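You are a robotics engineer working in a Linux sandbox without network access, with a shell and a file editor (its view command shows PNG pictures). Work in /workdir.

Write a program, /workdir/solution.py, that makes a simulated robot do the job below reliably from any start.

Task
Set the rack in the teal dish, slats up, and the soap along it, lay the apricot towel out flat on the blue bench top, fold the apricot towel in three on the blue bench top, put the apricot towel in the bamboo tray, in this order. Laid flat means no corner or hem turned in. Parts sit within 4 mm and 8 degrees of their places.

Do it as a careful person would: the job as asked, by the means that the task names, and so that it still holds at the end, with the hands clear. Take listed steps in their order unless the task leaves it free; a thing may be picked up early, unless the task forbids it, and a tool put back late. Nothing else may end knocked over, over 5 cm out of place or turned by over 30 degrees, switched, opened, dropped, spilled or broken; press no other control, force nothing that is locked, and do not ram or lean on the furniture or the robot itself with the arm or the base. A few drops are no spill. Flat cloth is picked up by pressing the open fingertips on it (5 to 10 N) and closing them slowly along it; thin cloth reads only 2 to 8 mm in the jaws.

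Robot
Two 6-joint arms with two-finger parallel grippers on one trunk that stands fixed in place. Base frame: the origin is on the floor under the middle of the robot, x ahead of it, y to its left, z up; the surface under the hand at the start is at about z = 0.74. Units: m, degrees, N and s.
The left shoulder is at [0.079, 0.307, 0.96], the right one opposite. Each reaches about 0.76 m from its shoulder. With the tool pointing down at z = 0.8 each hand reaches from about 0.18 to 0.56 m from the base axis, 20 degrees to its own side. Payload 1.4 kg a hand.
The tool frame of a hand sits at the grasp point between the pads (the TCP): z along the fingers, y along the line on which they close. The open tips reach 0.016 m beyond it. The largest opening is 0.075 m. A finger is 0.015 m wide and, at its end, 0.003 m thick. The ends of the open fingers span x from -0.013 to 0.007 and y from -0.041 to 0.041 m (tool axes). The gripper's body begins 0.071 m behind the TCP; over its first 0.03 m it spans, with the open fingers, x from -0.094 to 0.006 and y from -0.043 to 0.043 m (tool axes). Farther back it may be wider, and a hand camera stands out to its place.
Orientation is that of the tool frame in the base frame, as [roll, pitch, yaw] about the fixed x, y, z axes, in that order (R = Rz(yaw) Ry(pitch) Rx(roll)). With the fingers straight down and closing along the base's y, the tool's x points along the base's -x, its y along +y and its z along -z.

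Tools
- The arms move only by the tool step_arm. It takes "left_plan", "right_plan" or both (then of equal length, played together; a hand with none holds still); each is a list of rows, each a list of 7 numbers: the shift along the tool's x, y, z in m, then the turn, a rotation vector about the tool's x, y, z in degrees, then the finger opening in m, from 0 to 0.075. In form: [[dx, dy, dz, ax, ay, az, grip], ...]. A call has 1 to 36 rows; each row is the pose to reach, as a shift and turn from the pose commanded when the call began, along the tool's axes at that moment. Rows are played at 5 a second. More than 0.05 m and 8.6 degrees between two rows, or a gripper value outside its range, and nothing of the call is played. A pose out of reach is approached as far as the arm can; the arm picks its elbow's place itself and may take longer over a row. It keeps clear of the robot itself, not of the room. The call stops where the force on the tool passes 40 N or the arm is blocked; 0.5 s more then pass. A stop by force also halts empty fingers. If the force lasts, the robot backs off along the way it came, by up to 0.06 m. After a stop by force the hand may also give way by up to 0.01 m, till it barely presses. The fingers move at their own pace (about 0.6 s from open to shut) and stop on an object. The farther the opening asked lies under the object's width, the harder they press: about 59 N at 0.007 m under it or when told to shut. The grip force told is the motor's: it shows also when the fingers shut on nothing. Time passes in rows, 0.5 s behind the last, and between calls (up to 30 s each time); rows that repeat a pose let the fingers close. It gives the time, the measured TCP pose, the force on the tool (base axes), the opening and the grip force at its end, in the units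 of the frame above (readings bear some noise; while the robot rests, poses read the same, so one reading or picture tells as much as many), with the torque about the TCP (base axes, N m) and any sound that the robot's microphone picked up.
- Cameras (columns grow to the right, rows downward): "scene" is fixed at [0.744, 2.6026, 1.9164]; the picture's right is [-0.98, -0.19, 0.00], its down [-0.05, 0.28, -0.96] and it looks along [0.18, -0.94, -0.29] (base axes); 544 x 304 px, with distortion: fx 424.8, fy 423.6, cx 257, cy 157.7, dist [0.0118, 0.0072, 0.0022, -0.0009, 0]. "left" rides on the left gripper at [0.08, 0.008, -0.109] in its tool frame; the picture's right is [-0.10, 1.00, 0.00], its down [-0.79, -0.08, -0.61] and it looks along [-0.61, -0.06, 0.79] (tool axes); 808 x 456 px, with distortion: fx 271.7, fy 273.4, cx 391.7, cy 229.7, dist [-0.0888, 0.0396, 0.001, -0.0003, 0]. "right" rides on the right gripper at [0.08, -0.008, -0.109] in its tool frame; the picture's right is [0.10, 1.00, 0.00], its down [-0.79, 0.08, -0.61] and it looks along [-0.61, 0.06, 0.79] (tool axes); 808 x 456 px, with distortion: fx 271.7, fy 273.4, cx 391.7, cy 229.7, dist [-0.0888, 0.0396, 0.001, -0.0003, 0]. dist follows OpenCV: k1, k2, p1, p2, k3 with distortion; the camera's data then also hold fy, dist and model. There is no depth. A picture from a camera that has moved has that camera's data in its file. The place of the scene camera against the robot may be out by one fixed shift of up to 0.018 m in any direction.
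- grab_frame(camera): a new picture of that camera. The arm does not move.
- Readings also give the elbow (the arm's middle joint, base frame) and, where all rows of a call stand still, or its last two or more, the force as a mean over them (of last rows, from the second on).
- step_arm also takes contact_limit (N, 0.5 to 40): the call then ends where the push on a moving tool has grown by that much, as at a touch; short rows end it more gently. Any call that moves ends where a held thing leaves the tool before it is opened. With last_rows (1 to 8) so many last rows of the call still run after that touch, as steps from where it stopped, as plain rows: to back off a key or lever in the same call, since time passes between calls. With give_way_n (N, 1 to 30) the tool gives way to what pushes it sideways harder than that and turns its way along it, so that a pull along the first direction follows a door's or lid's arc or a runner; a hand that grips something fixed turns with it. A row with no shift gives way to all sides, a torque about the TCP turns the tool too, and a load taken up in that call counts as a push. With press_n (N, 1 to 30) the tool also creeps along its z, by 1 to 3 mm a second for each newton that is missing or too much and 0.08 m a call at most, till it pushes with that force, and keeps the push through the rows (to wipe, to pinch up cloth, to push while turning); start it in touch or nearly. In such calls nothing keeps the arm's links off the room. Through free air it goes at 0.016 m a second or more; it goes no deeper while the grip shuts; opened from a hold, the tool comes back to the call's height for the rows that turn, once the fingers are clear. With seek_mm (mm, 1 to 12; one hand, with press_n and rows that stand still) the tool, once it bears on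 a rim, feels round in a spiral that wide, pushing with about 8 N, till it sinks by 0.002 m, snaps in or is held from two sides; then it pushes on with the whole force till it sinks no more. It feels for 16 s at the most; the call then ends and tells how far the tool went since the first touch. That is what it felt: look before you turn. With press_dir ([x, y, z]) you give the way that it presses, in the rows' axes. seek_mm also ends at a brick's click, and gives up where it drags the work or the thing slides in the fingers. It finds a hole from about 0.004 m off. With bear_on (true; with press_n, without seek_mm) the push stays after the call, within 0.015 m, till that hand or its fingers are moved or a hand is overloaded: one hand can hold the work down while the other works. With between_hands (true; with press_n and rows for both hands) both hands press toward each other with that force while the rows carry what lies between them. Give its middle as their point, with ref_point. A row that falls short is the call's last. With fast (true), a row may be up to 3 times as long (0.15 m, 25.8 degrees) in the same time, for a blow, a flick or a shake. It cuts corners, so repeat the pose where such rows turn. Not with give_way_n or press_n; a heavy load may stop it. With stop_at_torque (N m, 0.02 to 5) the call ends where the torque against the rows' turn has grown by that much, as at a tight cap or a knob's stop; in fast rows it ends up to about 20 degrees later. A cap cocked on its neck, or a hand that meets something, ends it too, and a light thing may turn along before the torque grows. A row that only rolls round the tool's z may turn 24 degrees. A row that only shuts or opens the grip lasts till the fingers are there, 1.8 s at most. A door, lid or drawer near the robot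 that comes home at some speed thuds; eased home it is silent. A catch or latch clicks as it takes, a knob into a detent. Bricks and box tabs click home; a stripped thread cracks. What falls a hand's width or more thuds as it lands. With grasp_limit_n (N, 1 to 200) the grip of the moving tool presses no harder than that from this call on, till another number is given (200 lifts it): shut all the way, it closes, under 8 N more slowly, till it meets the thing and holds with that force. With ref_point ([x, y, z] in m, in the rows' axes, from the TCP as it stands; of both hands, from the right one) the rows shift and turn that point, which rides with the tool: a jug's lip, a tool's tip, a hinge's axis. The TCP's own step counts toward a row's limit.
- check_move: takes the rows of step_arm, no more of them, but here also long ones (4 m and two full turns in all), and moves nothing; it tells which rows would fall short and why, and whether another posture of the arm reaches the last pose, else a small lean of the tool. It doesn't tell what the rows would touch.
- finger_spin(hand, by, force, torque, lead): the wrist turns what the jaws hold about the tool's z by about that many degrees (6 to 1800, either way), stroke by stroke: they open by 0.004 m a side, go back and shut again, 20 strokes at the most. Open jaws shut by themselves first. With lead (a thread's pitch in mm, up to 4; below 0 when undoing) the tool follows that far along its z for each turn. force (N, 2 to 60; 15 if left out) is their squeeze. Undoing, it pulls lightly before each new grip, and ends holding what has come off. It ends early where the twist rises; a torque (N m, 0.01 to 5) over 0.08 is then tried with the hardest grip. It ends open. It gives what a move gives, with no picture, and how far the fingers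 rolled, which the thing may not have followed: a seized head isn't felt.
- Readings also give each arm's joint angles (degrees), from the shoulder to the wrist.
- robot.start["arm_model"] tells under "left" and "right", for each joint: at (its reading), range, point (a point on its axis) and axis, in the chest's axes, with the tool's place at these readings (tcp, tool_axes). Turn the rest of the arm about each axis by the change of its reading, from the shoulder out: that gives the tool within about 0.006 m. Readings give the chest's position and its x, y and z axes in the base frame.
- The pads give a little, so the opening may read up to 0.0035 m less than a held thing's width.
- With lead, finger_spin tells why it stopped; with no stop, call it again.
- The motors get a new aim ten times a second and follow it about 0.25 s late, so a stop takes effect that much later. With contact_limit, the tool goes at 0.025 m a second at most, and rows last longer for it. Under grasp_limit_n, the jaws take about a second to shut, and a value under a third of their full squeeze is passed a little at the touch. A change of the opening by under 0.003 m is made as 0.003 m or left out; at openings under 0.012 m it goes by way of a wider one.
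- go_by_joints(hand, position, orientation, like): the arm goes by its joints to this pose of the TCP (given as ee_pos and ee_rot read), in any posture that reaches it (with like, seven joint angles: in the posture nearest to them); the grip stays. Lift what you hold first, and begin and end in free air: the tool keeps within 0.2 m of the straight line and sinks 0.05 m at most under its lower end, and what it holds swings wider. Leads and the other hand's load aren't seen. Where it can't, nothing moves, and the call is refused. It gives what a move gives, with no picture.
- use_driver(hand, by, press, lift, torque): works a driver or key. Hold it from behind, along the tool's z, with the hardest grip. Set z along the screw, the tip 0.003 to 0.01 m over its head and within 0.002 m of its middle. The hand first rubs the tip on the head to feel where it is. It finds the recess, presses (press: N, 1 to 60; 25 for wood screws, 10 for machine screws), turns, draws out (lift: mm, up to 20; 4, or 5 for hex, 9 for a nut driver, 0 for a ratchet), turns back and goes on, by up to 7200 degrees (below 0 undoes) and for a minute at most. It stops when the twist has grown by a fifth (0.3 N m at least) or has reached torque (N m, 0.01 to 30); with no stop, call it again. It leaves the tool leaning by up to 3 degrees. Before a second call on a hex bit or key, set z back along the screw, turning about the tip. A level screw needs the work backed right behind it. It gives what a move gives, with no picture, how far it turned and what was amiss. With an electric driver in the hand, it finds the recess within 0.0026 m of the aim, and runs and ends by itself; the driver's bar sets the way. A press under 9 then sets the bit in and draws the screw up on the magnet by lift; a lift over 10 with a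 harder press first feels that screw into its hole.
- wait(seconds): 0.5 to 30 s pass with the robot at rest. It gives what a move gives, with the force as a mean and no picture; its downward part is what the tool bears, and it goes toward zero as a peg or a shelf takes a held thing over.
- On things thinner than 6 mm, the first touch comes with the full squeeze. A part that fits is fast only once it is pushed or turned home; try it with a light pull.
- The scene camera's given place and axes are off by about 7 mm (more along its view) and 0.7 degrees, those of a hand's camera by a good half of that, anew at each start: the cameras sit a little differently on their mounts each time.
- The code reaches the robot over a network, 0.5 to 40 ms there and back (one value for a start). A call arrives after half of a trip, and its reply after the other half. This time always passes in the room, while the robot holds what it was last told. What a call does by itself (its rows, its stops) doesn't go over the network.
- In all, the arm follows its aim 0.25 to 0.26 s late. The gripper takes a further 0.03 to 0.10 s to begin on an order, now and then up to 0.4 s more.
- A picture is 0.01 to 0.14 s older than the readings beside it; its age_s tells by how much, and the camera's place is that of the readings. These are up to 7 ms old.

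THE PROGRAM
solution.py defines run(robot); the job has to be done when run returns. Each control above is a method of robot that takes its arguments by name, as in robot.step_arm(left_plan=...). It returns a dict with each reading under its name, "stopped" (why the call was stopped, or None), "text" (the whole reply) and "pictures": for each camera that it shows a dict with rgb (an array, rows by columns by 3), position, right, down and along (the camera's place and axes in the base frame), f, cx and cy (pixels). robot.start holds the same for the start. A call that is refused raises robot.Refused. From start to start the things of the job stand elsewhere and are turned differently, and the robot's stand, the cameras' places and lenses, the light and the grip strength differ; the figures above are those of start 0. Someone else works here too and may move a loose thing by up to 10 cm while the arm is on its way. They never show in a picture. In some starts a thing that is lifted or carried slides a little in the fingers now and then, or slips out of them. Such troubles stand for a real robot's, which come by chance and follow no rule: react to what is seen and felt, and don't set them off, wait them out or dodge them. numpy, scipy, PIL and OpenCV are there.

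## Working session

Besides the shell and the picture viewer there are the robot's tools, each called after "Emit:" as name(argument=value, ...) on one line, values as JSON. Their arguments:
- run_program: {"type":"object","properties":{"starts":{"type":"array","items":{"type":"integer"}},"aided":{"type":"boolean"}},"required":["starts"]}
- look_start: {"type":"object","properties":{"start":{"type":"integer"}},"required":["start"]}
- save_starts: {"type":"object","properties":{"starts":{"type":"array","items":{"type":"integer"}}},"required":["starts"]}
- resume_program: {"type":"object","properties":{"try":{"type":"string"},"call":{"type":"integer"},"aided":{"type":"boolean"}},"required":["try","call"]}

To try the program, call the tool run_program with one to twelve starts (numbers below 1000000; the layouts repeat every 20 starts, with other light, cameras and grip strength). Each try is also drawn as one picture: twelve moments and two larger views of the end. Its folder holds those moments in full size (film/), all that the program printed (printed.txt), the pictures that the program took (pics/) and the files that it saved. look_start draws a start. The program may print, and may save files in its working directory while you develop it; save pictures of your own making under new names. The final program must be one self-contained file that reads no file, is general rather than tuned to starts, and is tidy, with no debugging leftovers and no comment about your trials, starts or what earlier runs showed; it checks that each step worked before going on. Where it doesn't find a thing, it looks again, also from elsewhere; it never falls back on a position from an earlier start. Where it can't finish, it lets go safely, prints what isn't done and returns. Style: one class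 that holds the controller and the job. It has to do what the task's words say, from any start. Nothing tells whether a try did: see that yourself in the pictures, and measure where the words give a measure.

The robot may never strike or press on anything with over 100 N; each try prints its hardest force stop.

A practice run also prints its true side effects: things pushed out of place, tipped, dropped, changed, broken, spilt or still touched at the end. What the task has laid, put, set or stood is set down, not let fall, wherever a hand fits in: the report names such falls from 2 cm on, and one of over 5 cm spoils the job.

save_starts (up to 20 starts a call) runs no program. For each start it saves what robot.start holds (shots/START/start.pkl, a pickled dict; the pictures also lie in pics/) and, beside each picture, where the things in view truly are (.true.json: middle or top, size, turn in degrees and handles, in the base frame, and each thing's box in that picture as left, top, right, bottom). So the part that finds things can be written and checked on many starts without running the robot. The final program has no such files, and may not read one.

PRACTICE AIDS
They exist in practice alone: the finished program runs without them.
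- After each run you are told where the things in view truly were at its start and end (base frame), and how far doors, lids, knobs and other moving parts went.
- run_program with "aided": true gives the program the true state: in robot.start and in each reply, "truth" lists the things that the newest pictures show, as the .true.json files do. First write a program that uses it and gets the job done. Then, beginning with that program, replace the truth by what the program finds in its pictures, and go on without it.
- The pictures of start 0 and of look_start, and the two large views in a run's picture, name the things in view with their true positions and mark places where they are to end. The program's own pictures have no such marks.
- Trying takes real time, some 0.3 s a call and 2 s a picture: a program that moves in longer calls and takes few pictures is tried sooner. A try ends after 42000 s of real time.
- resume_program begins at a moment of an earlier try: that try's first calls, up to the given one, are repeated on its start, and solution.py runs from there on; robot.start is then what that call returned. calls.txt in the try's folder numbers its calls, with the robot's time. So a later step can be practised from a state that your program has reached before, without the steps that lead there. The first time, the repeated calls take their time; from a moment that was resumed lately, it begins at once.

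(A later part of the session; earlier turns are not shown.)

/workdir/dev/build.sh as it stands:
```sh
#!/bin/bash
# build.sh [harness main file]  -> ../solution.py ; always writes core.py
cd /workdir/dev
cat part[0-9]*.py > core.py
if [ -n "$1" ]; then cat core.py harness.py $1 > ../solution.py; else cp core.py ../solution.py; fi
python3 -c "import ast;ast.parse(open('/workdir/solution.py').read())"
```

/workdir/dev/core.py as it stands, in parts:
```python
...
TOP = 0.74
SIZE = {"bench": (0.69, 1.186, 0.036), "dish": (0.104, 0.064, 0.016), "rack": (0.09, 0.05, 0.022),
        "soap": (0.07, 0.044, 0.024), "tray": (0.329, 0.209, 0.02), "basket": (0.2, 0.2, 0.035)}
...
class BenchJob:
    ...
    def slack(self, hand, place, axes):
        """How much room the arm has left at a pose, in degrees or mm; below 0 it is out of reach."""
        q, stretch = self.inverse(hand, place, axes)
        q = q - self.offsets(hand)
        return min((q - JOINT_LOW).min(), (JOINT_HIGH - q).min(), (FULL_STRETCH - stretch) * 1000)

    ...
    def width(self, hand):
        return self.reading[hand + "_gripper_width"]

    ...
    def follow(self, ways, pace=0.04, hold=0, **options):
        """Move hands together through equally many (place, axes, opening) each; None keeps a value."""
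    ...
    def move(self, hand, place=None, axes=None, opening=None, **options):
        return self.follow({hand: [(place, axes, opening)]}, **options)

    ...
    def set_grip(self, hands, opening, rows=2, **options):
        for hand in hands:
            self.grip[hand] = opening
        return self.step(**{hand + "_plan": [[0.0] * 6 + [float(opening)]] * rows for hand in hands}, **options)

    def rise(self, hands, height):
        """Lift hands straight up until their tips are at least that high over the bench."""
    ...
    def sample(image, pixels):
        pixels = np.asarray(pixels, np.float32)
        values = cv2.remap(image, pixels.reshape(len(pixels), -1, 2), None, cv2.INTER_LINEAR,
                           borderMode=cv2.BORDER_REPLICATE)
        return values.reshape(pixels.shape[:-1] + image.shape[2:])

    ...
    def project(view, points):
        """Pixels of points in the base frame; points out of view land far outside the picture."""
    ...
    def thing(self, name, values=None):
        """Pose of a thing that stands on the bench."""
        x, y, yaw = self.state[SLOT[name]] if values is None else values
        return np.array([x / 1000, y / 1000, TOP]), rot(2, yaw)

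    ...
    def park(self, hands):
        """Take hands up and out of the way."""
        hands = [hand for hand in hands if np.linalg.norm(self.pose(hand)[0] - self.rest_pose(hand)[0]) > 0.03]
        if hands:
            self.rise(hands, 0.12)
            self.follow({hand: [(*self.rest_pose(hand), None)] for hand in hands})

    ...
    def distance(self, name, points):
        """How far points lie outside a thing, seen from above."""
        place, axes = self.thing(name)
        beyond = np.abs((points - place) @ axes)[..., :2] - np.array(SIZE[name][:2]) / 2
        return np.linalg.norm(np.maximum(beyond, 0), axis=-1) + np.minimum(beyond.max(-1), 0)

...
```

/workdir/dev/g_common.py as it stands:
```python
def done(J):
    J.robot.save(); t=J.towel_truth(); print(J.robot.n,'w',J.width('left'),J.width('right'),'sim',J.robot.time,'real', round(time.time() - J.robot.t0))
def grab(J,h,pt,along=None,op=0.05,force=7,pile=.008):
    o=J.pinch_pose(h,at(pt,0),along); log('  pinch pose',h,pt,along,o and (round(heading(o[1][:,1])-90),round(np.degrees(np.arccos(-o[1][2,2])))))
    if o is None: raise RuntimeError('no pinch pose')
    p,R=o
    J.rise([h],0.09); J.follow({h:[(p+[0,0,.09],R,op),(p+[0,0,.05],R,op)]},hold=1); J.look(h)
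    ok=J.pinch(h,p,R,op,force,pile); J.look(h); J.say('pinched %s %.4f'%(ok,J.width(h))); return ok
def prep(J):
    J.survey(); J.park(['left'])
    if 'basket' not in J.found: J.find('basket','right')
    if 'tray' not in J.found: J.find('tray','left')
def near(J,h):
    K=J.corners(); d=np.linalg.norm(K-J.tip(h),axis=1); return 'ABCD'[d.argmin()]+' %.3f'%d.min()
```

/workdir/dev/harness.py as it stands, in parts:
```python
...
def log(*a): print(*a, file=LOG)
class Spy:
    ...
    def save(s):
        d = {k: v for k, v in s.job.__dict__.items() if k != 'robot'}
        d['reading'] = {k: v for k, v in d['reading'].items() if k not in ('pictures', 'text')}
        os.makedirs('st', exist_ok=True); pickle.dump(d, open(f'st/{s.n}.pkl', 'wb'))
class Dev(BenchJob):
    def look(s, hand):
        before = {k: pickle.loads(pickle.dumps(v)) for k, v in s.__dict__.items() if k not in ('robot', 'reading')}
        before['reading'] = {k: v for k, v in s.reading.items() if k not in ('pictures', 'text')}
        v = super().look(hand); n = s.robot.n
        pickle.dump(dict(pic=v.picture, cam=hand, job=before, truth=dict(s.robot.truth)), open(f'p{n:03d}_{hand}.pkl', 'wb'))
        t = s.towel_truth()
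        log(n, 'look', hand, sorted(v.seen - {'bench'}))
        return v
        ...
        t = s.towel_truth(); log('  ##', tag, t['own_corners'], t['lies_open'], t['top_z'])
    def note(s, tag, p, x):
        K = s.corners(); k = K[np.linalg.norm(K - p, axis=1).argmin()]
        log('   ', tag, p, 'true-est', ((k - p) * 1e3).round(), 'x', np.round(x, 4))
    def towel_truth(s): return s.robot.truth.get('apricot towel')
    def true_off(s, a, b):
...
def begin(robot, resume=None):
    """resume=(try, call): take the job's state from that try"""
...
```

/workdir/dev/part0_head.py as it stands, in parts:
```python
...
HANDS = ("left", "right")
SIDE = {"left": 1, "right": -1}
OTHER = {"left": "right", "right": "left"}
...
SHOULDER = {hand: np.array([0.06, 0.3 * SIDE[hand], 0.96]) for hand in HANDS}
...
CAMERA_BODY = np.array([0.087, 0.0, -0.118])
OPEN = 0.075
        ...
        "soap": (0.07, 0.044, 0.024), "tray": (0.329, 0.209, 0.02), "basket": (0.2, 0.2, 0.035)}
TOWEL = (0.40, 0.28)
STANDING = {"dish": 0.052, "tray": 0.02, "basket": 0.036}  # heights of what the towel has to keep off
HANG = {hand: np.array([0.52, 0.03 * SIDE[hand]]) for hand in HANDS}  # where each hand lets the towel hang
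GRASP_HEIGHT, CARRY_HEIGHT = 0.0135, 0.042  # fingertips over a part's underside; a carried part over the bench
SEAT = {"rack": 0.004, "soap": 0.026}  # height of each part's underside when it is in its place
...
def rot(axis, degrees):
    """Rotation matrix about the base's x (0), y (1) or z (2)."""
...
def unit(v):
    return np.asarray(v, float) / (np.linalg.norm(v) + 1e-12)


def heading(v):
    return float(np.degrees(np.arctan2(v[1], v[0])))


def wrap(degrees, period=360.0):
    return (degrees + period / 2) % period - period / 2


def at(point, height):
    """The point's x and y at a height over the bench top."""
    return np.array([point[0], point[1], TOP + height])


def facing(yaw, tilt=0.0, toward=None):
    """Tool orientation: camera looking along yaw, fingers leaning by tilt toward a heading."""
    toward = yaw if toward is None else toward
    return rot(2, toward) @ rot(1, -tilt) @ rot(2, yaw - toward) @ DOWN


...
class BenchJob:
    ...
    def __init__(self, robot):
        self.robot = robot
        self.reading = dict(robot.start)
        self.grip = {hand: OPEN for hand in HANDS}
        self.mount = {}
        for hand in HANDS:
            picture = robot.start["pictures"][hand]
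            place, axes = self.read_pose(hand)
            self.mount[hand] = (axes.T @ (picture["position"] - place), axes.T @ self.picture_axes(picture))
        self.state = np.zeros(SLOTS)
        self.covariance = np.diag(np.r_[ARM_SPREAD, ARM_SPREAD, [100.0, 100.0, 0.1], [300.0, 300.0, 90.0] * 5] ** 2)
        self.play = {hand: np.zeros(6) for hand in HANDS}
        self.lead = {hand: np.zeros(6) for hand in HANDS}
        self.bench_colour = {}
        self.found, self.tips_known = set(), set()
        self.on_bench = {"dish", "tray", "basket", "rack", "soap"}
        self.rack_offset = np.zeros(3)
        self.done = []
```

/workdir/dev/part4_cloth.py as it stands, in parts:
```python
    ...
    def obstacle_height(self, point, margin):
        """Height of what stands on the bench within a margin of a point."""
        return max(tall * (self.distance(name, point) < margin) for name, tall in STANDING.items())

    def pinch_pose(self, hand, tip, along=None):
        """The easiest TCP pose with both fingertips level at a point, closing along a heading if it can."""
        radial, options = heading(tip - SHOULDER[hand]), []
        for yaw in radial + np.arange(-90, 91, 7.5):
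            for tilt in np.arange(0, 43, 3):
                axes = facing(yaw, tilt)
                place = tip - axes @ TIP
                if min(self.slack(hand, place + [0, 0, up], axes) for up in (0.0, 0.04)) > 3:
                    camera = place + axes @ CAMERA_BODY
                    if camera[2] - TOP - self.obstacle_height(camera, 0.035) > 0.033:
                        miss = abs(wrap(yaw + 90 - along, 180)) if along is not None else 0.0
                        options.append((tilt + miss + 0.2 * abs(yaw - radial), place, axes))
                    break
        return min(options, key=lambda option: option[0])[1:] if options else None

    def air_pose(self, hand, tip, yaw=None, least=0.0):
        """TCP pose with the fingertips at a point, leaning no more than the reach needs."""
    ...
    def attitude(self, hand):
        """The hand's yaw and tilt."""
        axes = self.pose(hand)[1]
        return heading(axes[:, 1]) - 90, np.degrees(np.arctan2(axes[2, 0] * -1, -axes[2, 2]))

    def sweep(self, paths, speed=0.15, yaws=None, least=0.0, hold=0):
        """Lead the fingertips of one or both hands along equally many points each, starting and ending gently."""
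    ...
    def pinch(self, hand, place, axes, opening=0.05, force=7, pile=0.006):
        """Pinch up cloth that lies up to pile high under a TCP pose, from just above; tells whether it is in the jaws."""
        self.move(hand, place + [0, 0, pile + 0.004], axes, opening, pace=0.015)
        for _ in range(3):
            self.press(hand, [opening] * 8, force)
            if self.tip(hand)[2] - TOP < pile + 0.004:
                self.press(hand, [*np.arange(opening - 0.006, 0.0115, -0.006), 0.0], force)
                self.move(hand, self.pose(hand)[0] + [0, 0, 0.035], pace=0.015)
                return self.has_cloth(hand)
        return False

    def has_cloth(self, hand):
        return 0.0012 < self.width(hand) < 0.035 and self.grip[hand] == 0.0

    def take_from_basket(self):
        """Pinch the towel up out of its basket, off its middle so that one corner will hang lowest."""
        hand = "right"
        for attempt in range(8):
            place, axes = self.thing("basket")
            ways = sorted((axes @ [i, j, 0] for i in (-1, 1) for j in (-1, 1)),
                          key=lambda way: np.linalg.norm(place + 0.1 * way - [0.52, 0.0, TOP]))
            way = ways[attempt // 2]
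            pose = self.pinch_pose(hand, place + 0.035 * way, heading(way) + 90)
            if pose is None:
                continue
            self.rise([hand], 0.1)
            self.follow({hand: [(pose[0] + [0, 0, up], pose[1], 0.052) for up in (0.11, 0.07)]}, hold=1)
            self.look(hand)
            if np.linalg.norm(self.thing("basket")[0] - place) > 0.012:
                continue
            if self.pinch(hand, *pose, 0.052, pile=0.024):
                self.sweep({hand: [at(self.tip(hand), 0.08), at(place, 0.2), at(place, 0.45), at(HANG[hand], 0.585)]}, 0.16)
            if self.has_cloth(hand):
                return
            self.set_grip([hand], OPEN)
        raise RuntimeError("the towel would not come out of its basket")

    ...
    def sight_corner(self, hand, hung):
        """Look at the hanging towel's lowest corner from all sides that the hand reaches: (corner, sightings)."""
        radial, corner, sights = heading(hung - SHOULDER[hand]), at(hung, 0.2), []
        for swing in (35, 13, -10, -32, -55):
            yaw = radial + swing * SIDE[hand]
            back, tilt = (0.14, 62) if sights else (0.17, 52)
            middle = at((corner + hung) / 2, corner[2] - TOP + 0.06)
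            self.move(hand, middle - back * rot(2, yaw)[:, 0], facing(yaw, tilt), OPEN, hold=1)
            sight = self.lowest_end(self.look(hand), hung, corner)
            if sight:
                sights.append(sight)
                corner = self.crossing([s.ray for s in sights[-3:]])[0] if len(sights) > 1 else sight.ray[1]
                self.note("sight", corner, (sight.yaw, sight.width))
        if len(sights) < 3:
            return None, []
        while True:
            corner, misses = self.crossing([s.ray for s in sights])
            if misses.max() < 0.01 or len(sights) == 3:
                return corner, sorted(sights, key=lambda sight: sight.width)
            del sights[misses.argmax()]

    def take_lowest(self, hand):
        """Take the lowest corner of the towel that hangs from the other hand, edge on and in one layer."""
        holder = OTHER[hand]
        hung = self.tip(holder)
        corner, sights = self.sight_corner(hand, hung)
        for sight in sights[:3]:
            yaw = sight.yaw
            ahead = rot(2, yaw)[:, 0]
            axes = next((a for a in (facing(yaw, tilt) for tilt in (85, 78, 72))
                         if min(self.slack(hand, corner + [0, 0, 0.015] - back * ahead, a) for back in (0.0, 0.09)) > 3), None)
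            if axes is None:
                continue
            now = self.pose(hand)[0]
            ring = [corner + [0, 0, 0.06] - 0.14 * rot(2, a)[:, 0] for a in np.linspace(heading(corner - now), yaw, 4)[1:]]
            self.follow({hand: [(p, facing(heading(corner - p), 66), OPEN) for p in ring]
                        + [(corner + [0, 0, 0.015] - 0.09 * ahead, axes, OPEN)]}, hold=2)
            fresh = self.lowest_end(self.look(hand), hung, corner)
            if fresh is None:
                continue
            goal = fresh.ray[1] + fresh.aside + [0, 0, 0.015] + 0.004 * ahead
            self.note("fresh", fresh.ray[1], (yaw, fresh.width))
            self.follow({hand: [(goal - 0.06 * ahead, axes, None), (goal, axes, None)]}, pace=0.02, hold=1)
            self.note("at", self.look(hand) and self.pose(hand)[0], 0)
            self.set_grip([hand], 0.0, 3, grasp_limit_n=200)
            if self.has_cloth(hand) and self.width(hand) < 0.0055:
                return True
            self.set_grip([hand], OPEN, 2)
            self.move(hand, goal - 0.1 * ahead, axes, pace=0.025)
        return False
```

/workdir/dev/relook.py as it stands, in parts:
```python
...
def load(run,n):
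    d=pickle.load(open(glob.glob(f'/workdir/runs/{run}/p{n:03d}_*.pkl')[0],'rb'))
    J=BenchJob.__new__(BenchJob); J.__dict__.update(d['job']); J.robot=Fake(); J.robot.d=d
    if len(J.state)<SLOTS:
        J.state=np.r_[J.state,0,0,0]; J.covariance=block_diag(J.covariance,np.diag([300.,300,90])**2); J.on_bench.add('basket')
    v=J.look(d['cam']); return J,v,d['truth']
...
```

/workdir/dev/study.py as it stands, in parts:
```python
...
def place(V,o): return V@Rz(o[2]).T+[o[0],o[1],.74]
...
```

View /tmp/z.png

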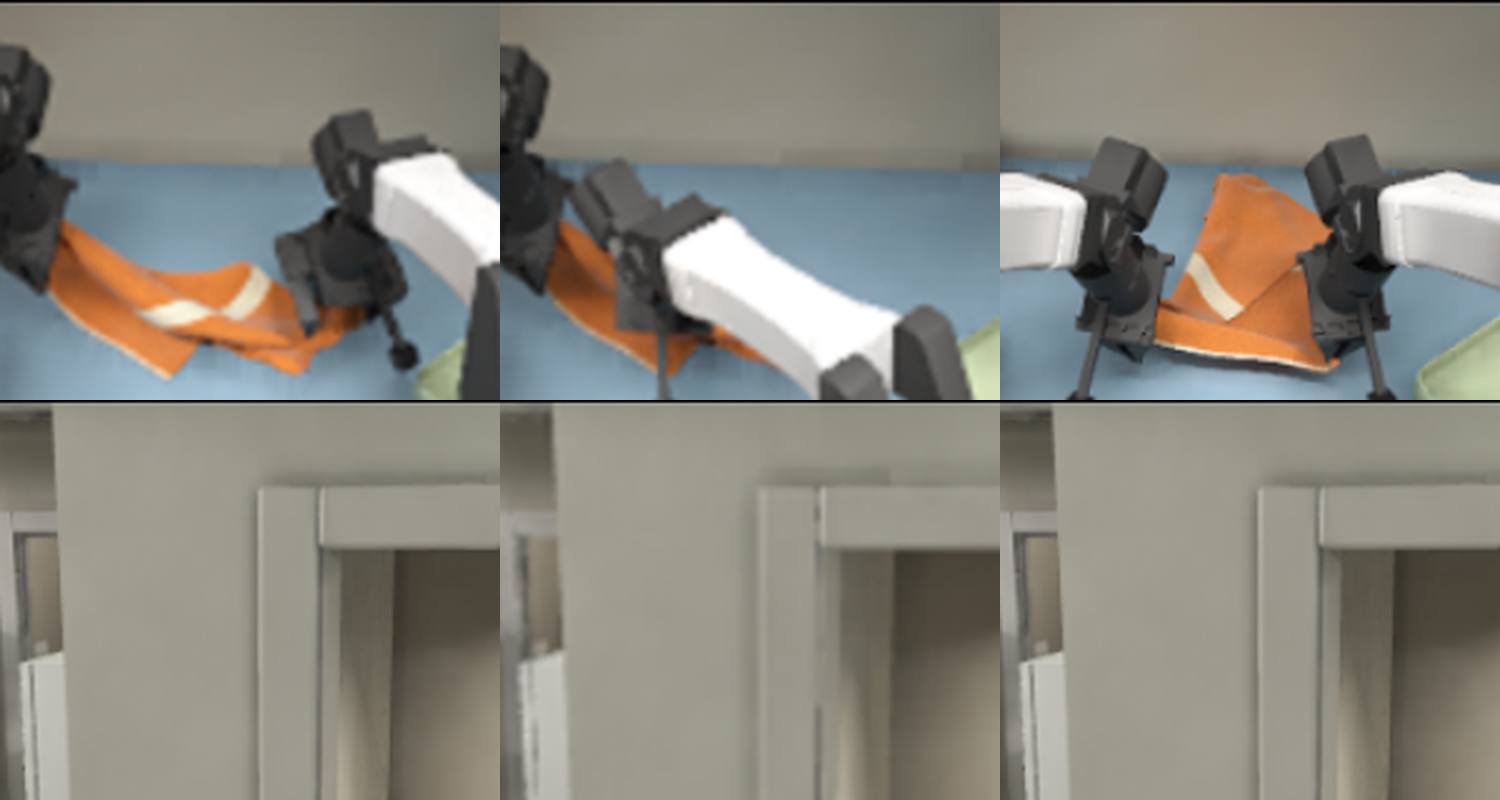

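```bash
cd /workdir/dev; cat > part5_clothsight.py <<'EOF'

    # ------------------------------------------------------------------ seeing the towel on the bench

    def chart(self, views, height=0.003):
        """The bench from above in cells of CELL: where cloth shows, where bare bench shows, and the first cell's place."""
        origin = self.thing("bench")[0][:2] - np.array(SIZE["bench"][:2]) / 2
        shape = (np.array(SIZE["bench"][:2]) / CELL).astype(int)
        points = np.c_[origin + np.indices(shape).reshape(2, -1).T * CELL, np.full(shape.prod(), TOP + height)]
        votes, towel = np.zeros(shape), np.zeros(shape, bool)
        for view in views:
            pixels = self.project(view, points).reshape(*shape, 2)
            r, g, b = np.moveaxis(self.sample(view.relative, pixels), 2, 0)
            inside = ((pixels > 2) & (pixels < np.array(view.dark.shape[::-1]) - 3)).all(2)
            orange = inside & (self.sample(view.mask["towel"].astype(np.float32), pixels) > 0.5)
            warm = inside & (r > 1.75 * b) & (r > 1.18 * g) & (r > 0.55)
            bare = inside & (r < 1.75 * b) & (b > 0.3) & (b > 0.8 * g)
            weight = np.linalg.norm(points - view.place, axis=1).reshape(shape) ** -3
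            votes += weight * ((orange | warm) * 1.0 - (bare & ~orange))
            towel |= orange
        return SimpleNamespace(origin=origin, towel=towel & (votes > 0), votes=votes)
EOF
cat > /tmp/t.py <<'EOF'
from relook import *
from PIL import Image
out=[]
for run,n in (('015_start2',41),('015_start2',43),('015_start6',41),('015_start6',43),('015_start0',None),('015_start8',None),('015_start11',None)):
    if n is None:
        n=[int(l.split()[0]) for l in open(f'/workdir/runs/{run}/log.txt') if ' look right' in l]; print(run,n); n=n[-3] if run[-1]!='8' else n[-1]
    J,v,T=load(run,n)
    xs,ys=np.meshgrid(np.arange(.85,.35,-.002),np.arange(.35,-.35,-.002),indexing='ij')
    P=J.project(v,np.c_[xs.ravel(),ys.ravel(),np.full(xs.size,.743)]).reshape(*xs.shape,2)
    im=J.sample(v.picture['rgb'],P); rel=J.sample(v.relative,P); r,g,b=np.moveaxis(rel,2,0)
    m=np.dstack([J.sample(v.mask['towel'].astype(np.float32),P)>.5,(r>1.5*b)&(r>.55),(r<1.5*b)&(b>.3)&(b>.8*g)])*255
    sh=J.thing('dish')[0][:2]-T['teal soap dish']['centre'][:2]
    for k in T['apricot towel']['own_corners']:
        cv2.circle(im,(int((.35-k[1]-sh[1])/.002),int((.85-k[0]-sh[0])/.002)),3,(255,255,0) if k[2]<.755 else (255,0,255),1)
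    out.append(np.vstack([im,m.astype(np.uint8)]))
out.append(out[0]*0)
Image.fromarray(np.vstack([np.hstack(out[:4]),np.hstack(out[4:])])).save('/tmp/z.png')
EOF
./build.sh m.py; PYTHONPATH=. python3 /tmp/t.py
```

```text
Traceback (most recent call last):
  File "/tmp/t.py", line 1, in <module>
    from relook import *
  File "/workdir/dev/relook.py", line 3, in <module>
    from core import *
  File "/workdir/dev/core.py", line 9, in <module>
    import cv2
ModuleNotFoundError: No module named 'cv2'
```

View /tmp/z.png

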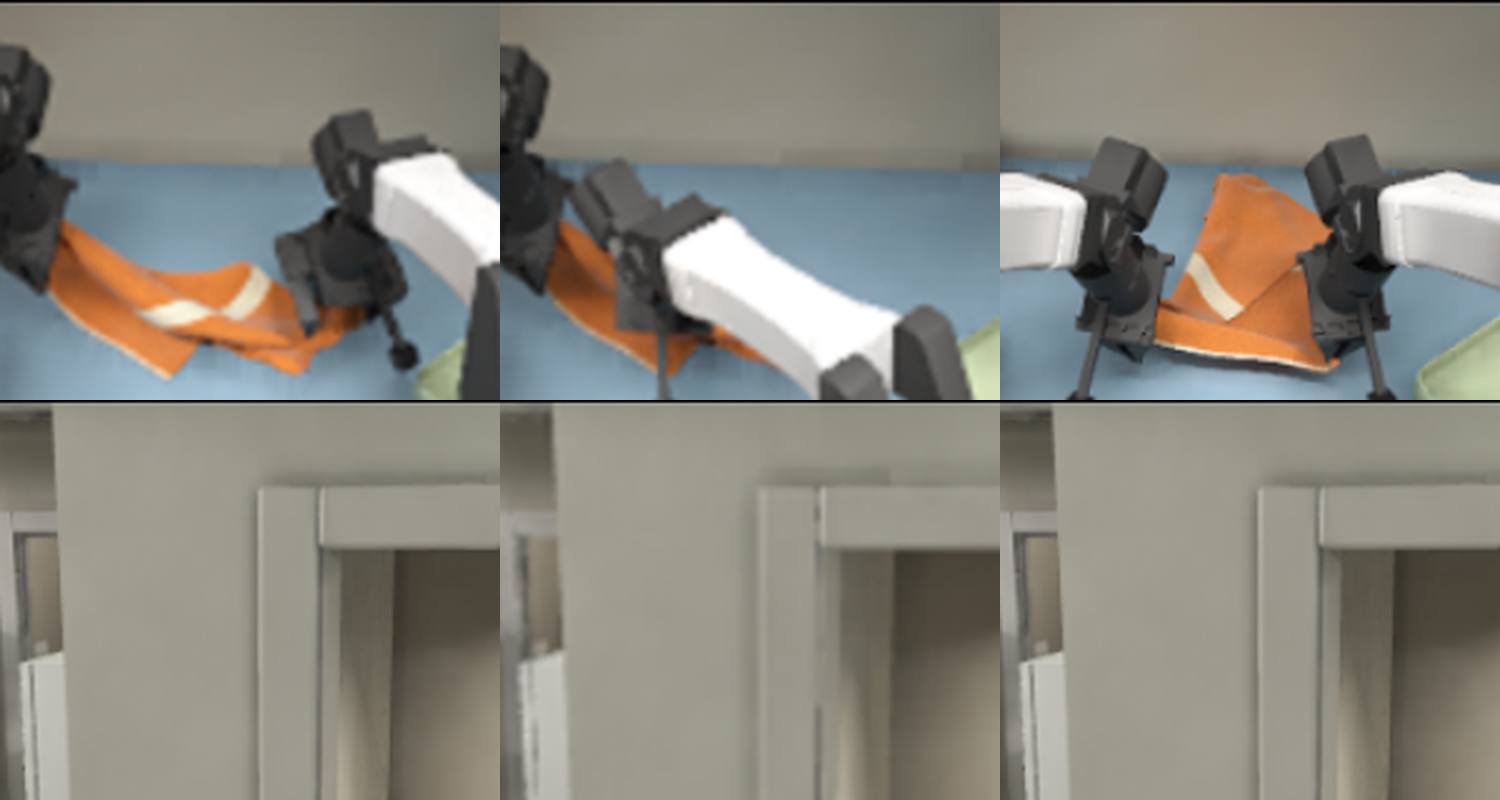

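```bash
cd /workdir/dev; PYTHONPATH=$PYTHONPATH:. python3 /tmp/t.py
```

```text
015_start0 [3, 6, 9, 12, 41, 44, 48]
015_start8 [3, 6, 9, 12, 34, 37, 41]
015_start11 [3, 6, 9, 12, 34, 37, 41]
```

View /tmp/z.png

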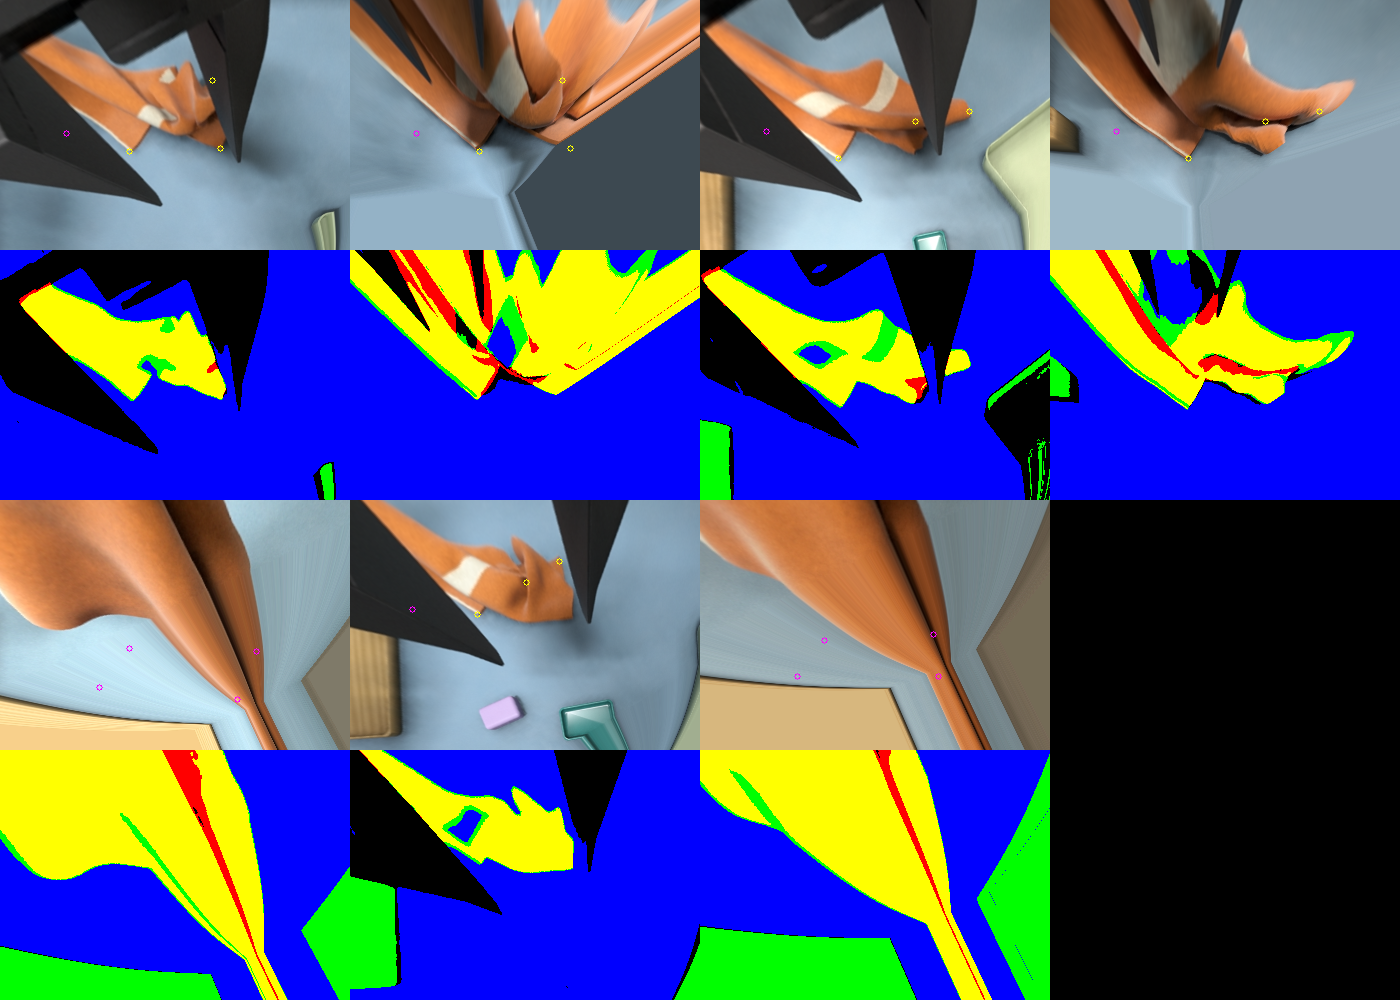

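```bash
cd /workdir/dev; cat > part5_clothsight.py <<'EOF'

    # ------------------------------------------------------------------ seeing the towel on the bench

    def view_of(self, hand, point, back=0.08, height=0.17, tilt=32.0):
        """A picture of the bench around a point, from behind it, so that the fingers hide little."""
        way = unit((point - SHOULDER[hand]) * [1, 1, 0])
        tip = at(point - back * way, height)
        self.rise([hand], min(height, 0.1))
        self.move(hand, *self.air_pose(hand, tip, least=tilt), hold=1)
        return self.look(hand)

    def chart(self, views, height=0.003):
        """The bench from above in cells of CELL: the towel's outline, where bare bench shows, and the first cell's place."""
        origin = self.thing("bench")[0][:2] - np.array(SIZE["bench"][:2]) / 2
        shape = (np.array(SIZE["bench"][:2]) / CELL).astype(int)
        points = np.c_[origin + np.indices(shape).reshape(2, -1).T * CELL, np.full(shape.prod(), TOP + height)]
        votes, orange = np.zeros(shape), np.zeros(shape, bool)
        for view in views:
            pixels = self.project(view, points).reshape(*shape, 2)
            r, g, b = np.moveaxis(self.sample(view.relative, pixels), 2, 0)
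            inside = ((pixels > 2) & (pixels < np.array(view.dark.shape[::-1]) - 3)).all(2)
            towel = inside & (self.sample(view.mask["towel"].astype(np.float32), pixels) > 0.5)
            warm = inside & (r > 1.36 * b) & (r > 1.12 * g) & (r > 0.55)
            bare = inside & (r < 1.36 * b) & (b > 0.3) & (b > 0.8 * g) & ~towel
            votes += ((towel | warm) * 1.0 - bare) / np.linalg.norm(points - view.place, axis=1).reshape(shape) ** 3
            orange |= towel
        near = cv2.dilate(orange.astype(np.uint8), np.ones((25, 25), np.uint8)) > 0
        cloth = cv2.morphologyEx(((votes > 0) & near).astype(np.uint8), cv2.MORPH_OPEN, np.ones((2, 2), np.uint8))
        contours = [c[:, 0, ::-1] for c in cv2.findContours(cloth, cv2.RETR_EXTERNAL, cv2.CHAIN_APPROX_NONE)[0]
                    if cv2.contourArea(c) * CELL ** 2 > 0.0012]
        return SimpleNamespace(origin=origin, cloth=cloth, bare=votes < 0, outlines=[origin + c * CELL for c in contours])

    @staticmethod
    def cells(chart, layer, points):
        """A layer of a chart at points; False off the chart."""
        index = np.round((np.atleast_2d(points)[:, :2] - chart.origin) / CELL).astype(int)
        inside = ((index >= 0) & (index < layer.shape)).all(1)
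        return inside & (layer[tuple(np.where(inside, index.T, 0))] > 0)

    def corners_in(self, chart):
        """Square corners of the cloth against the bare bench: (place, heading into the cloth, length of the shorter leg)."""
        found = []
        for outline in chart.outlines:
            ring = np.vstack([outline, outline[:1]])
            marks = np.r_[0, np.cumsum(np.linalg.norm(np.diff(ring, axis=0), axis=1))]
            line = np.stack([np.interp(np.arange(0, marks[-1], CELL), marks, ring[:, k]) for k in range(2)], 1)
            ahead, behind = np.roll(line, -12, 0) - line, np.roll(line, 12, 0) - line
            sharp = (ahead * behind).sum(1) / (np.linalg.norm(ahead, axis=1) * np.linalg.norm(behind, axis=1) + 1e-9)
            for i in np.flatnonzero((sharp > -0.45) & (sharp >= np.max([np.roll(sharp, k) for k in range(-8, 9)], 0))):
                legs = []
                for sense in (1, -1):
                    run = line[(i + sense * np.arange(3, 50)) % len(line)]
                    middle = run[:17].mean(0)
                    way = np.linalg.svd(run[:17] - middle)[2][0]
                    way = way * np.sign(way @ (middle - line[i]))
                    astray = np.abs((run - middle) @ [way[1], -way[0]]) > 0.0022 + 0.00007 * np.arange(len(run))
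                    legs.append((middle, way, (3 + np.argmax(np.r_[astray, True])) * CELL))
                (p, u, m), (q, v, n) = legs
                if abs(u @ v) > 0.3 or min(m, n) < 0.038:
                    continue
                corner = p + u * np.linalg.solve(np.c_[u, -v], q - p)[0]
                steps = np.arange(0.0, 0.036, 0.005)[:, None]
                outside = np.vstack([corner + steps * u - 0.008 * v, corner + steps * v - 0.008 * u])
                filled = self.cells(chart, chart.cloth, corner + (steps + 0.006) * (u + v) / 1.4).all()
                if filled and self.cells(chart, chart.bare, outside).mean() > 0.75 and np.linalg.norm(corner - line[i]) < 0.007:
                    found.append((at(corner, 0.0), heading(u + v), min(m, n)))
        return found
EOF
cat > part6_spread.py <<'EOF'

    # ------------------------------------------------------------------ laying the towel out

    def site(self):
        """The middle of the towel's near edge when it lies flat: as near and as central as the things around allow."""
        grid = np.array([[x, y, 0.0] for x in np.linspace(0, TOWEL[1] + 0.03, 10) for y in np.linspace(-0.5, 0.5, 14) * TOWEL[0]])
        spots = [at((x, y), 0.0) for x in np.arange(0.44, 0.64, 0.01) for y in np.arange(-0.06, 0.2, 0.01)]

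        def cost(spot):
            lack = sum(max(0.0, 0.04 - self.distance(name, spot + grid).min()) for name in STANDING)
            return 20 * lack + spot[0] + 0.7 * abs(spot[1] - 0.01)

        return min(spots, key=cost)

    def let_go(self, hand):
        """Open a hand and draw it back out of the cloth."""
        self.set_grip([hand], OPEN, 2)
        self.hold[hand] = None
        place, axes = self.pose(hand)
        back = place - 0.07 * axes[:, 2] + [0, 0.02 * SIDE[hand], 0.01]
        self.follow({hand: [(back, None, None), (back + [-0.03, 0.04 * SIDE[hand], 0.05], None, None)]}, pace=0.025)

    def turn_line(self, ends):
        """Lead both hands to new points, turning the towel between them as a line that grows no longer than at its ends."""
        (a0, b0), (a1, b1) = [self.tip(hand) for hand in HANDS], [ends[hand] for hand in HANDS]
        d0, d1 = a0 - b0, a1 - b1
        paths = {hand: [] for hand in HANDS}
        for t in np.arange(1, 9) / 8:
            angle = np.arctan2(d0[2], d0[1]) * (1 - t) + np.arctan2(d1[2], d1[1]) * t
            length = np.hypot(*d0[1:]) * (1 - t) + np.hypot(*d1[1:]) * t
            span = np.array([d0[0] * (1 - t) + d1[0] * t, length * np.cos(angle), length * np.sin(angle)]) * (1 - 0.2 * t * (1 - t))
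            for hand in HANDS:
                paths[hand].append((a0 + b0) / 2 * (1 - t) + (a1 + b1) / 2 * t + SIDE[hand] * span / 2)
        self.sweep(paths, 0.15)

    def hand_over(self, hand):
        """With both hands on the hanging towel, let it hang from the lower one instead."""
        giver = OTHER[hand]
        top = at(HANG[hand], HANG_HEIGHT)
        length = np.linalg.norm(self.tip(hand) - self.tip(giver))
        self.turn_line({hand: top, giver: top + 0.9 * length * unit([0, SIDE[giver], -1.3])})
        self.let_go(giver)

    def hang(self, hand):
        """Let the towel hang from a hand alone, clear of the bench."""
        tip, top = self.tip(hand), at(HANG[hand], HANG_HEIGHT)
        if np.linalg.norm(tip - top) > 0.04:
            over = (max(self.site()[0] + 0.07, top[0]), top[1])
            self.sweep({hand: [at(tip, max(0.1, tip[2] - TOP)), at(over, max(0.3, tip[2] - TOP)), at(over, 0.54), top]}, 0.16)

    def lay_flap(self, hand):
        """With the towel held by two opposite corners, lay it down so that its free corners trail toward the robot.

        Gives the place where the one on that hand's side should lie.
        """
        length = np.linalg.norm(self.tip("left") - self.tip("right"))
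        site = self.site()
        aim = site + [0.0, 0.085 * SIDE[hand], 0.0]

        def ends(ahead, height):
            middle = at(aim + [ahead, -0.1 * SIDE[hand], 0], height)
            return {h: middle + [0, SIDE[h] * length / 2, 0] for h in HANDS}

        self.turn_line(ends(-0.01, 0.32))
        self.note("spread")
        self.sweep({h: [ends(*step)[h] for step in ((0.0, 0.23), (0.05, 0.17), (0.17, 0.075))] for h in HANDS}, 0.12)
        return aim + [0.03, 0, 0]

    def corner_pose(self, hand, corner):
        """The TCP pose for pinching a corner that lies on the bench."""
        place, inward, _ = corner
        return self.pinch_pose(hand, place + 0.034 * rot(2, inward)[:, 0], inward + 90 + 12 * SIDE[hand])

    def take_corner(self, hand, near, fits=lambda corner: True):
        """Pinch up the flat corner that lies nearest to a point and fits; tells whether the hand has it."""
        corners = self.corners_in(self.chart([self.view_of(hand, near)]))
        self.note("corners", corners)
        corners = [corner for corner in corners if fits(corner) and self.corner_pose(hand, corner)]
        for corner in sorted(corners, key=lambda corner: np.linalg.norm(corner[0] - near) - corner[2])[:2]:
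            place, axes = self.corner_pose(hand, corner)
            hover = place + [0, 0, 0.055] - 0.025 * rot(2, heading(axes[:, 1]) - 90)[:, 0]
            self.follow({hand: [(hover + [0, 0, 0.04], axes, OPEN), (hover, axes, OPEN)]}, hold=1)
            again = [c for c in self.corners_in(self.chart([self.look(hand)])) if np.linalg.norm(c[0] - corner[0]) < 0.02]
            self.note("again", again)
            pose = self.corner_pose(hand, again[0]) if again else None
            if pose is None:
                continue
            if self.pinch(hand, *pose, 0.05) and self.width(hand) < 0.006:
                self.hold[hand] = "flat"
                self.grip_turn[hand] = wrap(heading(pose[1][:, 1]) - 90 - again[0][1])
                return True
            self.let_go(hand)
        return False

    def lay_down(self):
        """Lay the towel down by the two corners of a long edge, drawing it toward the robot, and let go."""
        site = self.site()
        yaws = {hand: float(np.clip(self.grip_turn[hand] - 45 * SIDE[hand], -25, 25)) for hand in HANDS}

        def carry(steps, half, speed):
            self.sweep({hand: [at(site + [ahead, half * SIDE[hand], 0], height) for ahead, height in steps] for hand in HANDS}, speed, yaws)

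        far = min(0.31, 0.785 - site[0])
        carry([(0.1, 0.14), (0.16, 0.34)], 0.15, 0.15)
        for half in (0.165, 0.175, 0.185):
            carry([(0.16, 0.34)], half, 0.1)
            self.note("curtain")
        half = abs(self.tip("left")[1] - self.tip("right")[1]) / 2
        carry([(far, 0.27), (far - 0.03, 0.21), (far - 0.17, 0.06), (0.06, 0.035), (0.025, 0.03), (0.025, 0.012)], half, 0.12)
        self.note("laid")
        self.set_grip(HANDS, 0.05, 3)
        self.follow({hand: [(self.pose(hand)[0] + [0, 0, 0.03], None, None), (self.pose(hand)[0] + [-0.03, 0, 0.1], None, OPEN)]
                     for hand in HANDS}, pace=0.02)
        self.hold = dict.fromkeys(HANDS)

    def spread_out(self):
        """Work from any hold on the towel to both corners of a long edge, and lay it flat by them."""
        for _ in range(8):
            self.hold = {hand: self.hold[hand] if self.has_cloth(hand) else None for hand in HANDS}
            self.note("round", self.hold)
            if all(kind == "flat" for kind in self.hold.values()):
                self.lay_down()
                return
            if not any(self.hold.values()):
                if "towel" in self.found:
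                    raise RuntimeError("dropped")
                self.take_from_basket()
                self.found.add("towel")
                self.on_bench.discard("basket")
                self.hold["right"] = "anywhere"
            holder = max(HANDS, key=lambda hand: HOLDS.index(self.hold[hand]))
            taker = OTHER[holder]
            if self.hold[taker]:
                self.let_go(taker)
            self.hang(holder)
            if not self.take_lowest(taker):
                raise RuntimeError("no lowest corner")
            self.hold[taker] = "hanging"
            self.note("taken")
            if self.hold[holder] == "anywhere":
                self.hand_over(taker)
                continue
            near = self.lay_flap(taker)
            self.let_go(taker)
            self.note("flap")
            last = self.hold[holder] == "flat"
            self.take_corner(taker, near, lambda corner: not last or np.linalg.norm(corner[0] - self.tip(holder)) > 0.28)
        raise RuntimeError("the towel would not lie flat")
EOF
python3 - <<'EOF'
s=open('part0_head.py').read()
s=s.replace("TOWEL = (0.40, 0.28)","TOWEL = (0.39, 0.24)\nCELL = 0.002  # the grain of charts of the bench\nHOLDS = (None, \"anywhere\", \"hanging\", \"flat\")  # from worst to best: the towel anywhere, a corner taken hanging or lying flat")
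s=s.replace("GRASP_HEIGHT, CARRY","HANG_HEIGHT = 0.595\nGRASP_HEIGHT, CARRY")
s=s.replace("        self.done = []\n","        self.hold, self.grip_turn = dict.fromkeys(HANDS), {}\n        self.done = []\n")
open('part0_head.py','w').write(s)
s=open('part4_cloth.py').read()
s=s.replace("at(HANG[hand], 0.585)","at(HANG[hand], HANG_HEIGHT)")
s=s.replace('''                self.note("sight", corner, (sight.yaw, sight.width))\n''','')
s=s.replace('''            self.note("fresh", fresh.ray[1], (yaw, fresh.width))\n''','''            self.note("fresh", fresh.ray[1], round(yaw), round(fresh.width, 3))\n''')
s=s.replace('''            self.note("at", self.look(hand) and self.pose(hand)[0], 0)\n''','')
s=s.replace('''        hung = self.tip(holder)
        corner, sights = self.sight_corner(hand, hung)
''','''        for _ in range(3):
            hung = self.tip(holder)
            corner, sights = self.sight_corner(hand, hung)
            drop = 0.1 if corner is None else corner[2] - TOP - 0.19
            if drop < 0.06 or hung[2] - drop < TOP + 0.38:
                break
            self.sweep({holder: [hung - [0, 0, drop]]}, 0.1, least=self.attitude(holder)[1])
''')
s=s.replace('''            if sight:
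                sights.append(sight)
''','''            if not sights and (sight is None or sight.ray[1][2] > TOP + 0.27):
                return sight and sight.ray[1], []
            if sight:
                sights.append(sight)
''')
s=s.replace('''        radial, corner, sights = heading(hung - SHOULDER[hand]), at(hung, 0.2), []
''','''        radial, corner, sights = heading(hung - SHOULDER[hand]), at(hung, 0.18), []
        self.rise([hand], 0.15)
''')
s=s.replace('''            axes = next((a for a in (facing(yaw, tilt) for tilt in (85, 78, 72))
                         if min(self.slack(hand, corner + [0, 0, 0.015] - back * ahead, a) for back in (0.0, 0.09)) > 3), None)
''','''            axes = next((a for a in (facing(yaw, tilt) for tilt in (85, 78, 72, 66))
                         if all(self.can_be(hand, corner + [0, 0, 0.015] - back * ahead, a) for back in (0.0, 0.045, 0.09))), None)
''')
s=s.replace('''    def pinch_pose(self''','''    def can_be(self, hand, place, axes):
        """Whether the arm reaches a TCP pose with its camera clear of the bench and what stands on it."""
        camera = place + axes @ CAMERA_BODY
        return self.slack(hand, place, axes) > 3 and camera[2] - TOP - self.obstacle_height(camera, 0.035) > 0.033

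    def pinch_pose(self''')
s=s.replace('''                    camera = place + axes @ CAMERA_BODY
                    if camera[2] - TOP - self.obstacle_height(camera, 0.035) > 0.033:
''','''                    if self.can_be(hand, place, axes):
''')
open('part4_cloth.py','w').write(s)
s=open('harness.py').read()
old=s[s.index("    def note(s"):s.index("    def towel_truth")]
s=s.replace(old,'''    def note(s, tag, *x):
        K = s.corners() - [0, 0, TOP]; t = s.towel_truth()
        def nm(p): d = np.linalg.norm(K + [0, 0, TOP] - p, axis=1); return 'ABCD'[d.argmin()] + '%d' % (d.min() * 1e3)
        if tag in ('corners', 'again'): log('  ##', tag, [(c[0][:2].round(3).tolist(), round(c[1]), round(float(c[2]), 3), nm(c[0])) for c in x[0]])
        elif tag == 'fresh': log('  ##', tag, (x[0] - [0, 0, TOP]).round(3), nm(x[0]), *x[1:])
        else: log('  ##', tag, s.robot.n, *x, *[h[0].upper() + nm(s.tip(h)) for h in HANDS if s.has_cloth(h)], (K * 1e3).round().astype(int).tolist(), t['lies_open'])
''')
open('harness.py','w').write(s)
EOF
cat > /tmp/m.py <<'EOF'
def run(robot):
    J = begin(robot)
    try:
        prep(J); log('site',J.site()); J.spread_out(); J.note('released')
        for h in HANDS: J.view_of(h,J.site()+[.05,.06*SIDE[h],0],.12,.3,30); J.park([h])
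        J.note('end')
    except RuntimeError as e: print(e)
    done(J)
EOF
cat g_common.py /tmp/m.py > m.py; ./build.sh m.py; cat > /tmp/t.py <<'EOF'
from relook import *
import time
np.set_printoptions(precision=3)
for run,n in (('015_start2',41),('015_start2',43),('015_start6',41),('015_start6',43),('015_start0',48),('015_start8',41),('015_start11',41)):
    J,v,T=load(run,n); t=time.time(); c=J.corners_in(J.chart([v])); t1=time.time(); s=J.site(); t2=time.time()
    print(run,n,c,np.array(T['apricot towel']['own_corners'])[0],s,round(t1-t,2),round(t2-t1,2))
EOF
PYTHONPATH=$PYTHONPATH:. python3 /tmp/t.py
```

```text
015_start2 41 [(array([ 0.553, -0.092,  0.74 ]), 29.718413921752244, np.float64(0.04)), (array([0.547, 0.087, 0.74 ]), 5.7610845639460155, np.float64(0.082))] [0.549 0.088 0.745] [0.44 0.01 0.74] 0.06 0.08
015_start2 43 [(array([0.552, 0.099, 0.74 ]), 3.741892334187386, np.float64(0.056))] [0.549 0.088 0.745] [0.44 0.01 0.74] 0.04 0.08
015_start6 41 [(array([ 0.618, -0.193,  0.74 ]), 64.59632229642199, np.float64(0.042)), (array([0.534, 0.072, 0.74 ]), 10.262719973634832, np.float64(0.08))] [0.537 0.074 0.743] [0.44 0.03 0.74] 0.04 0.08
015_start6 43 [(array([0.534, 0.078, 0.74 ]), 11.192256477724179, np.float64(0.084))] [0.537 0.074 0.743] [0.44 0.03 0.74] 0.04 0.08
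015_start0 48 [(array([ 0.511, -0.006,  0.74 ]), 17.101068390817325, np.float64(0.092))] [0.705 0.269 0.743] [0.47 0.01 0.74] 0.04 0.08
015_start8 41 [(array([ 0.614, -0.092,  0.74 ]), 44.72698500479227, np.float64(0.064))] [0.615 0.093 0.745] [0.49 0.01 0.74] 0.04 0.08
015_start11 41 [(array([ 0.552, -0.109,  0.74 ]), 34.963999302357095, np.float64(0.056)), (array([ 0.41 , -0.108,  0.74 ]), 100.35462171793823, np.float64(0.052000000000000005))] [0.714 0.157 0.743] [0.53 0.08 0.74] 0.05 0.08
```

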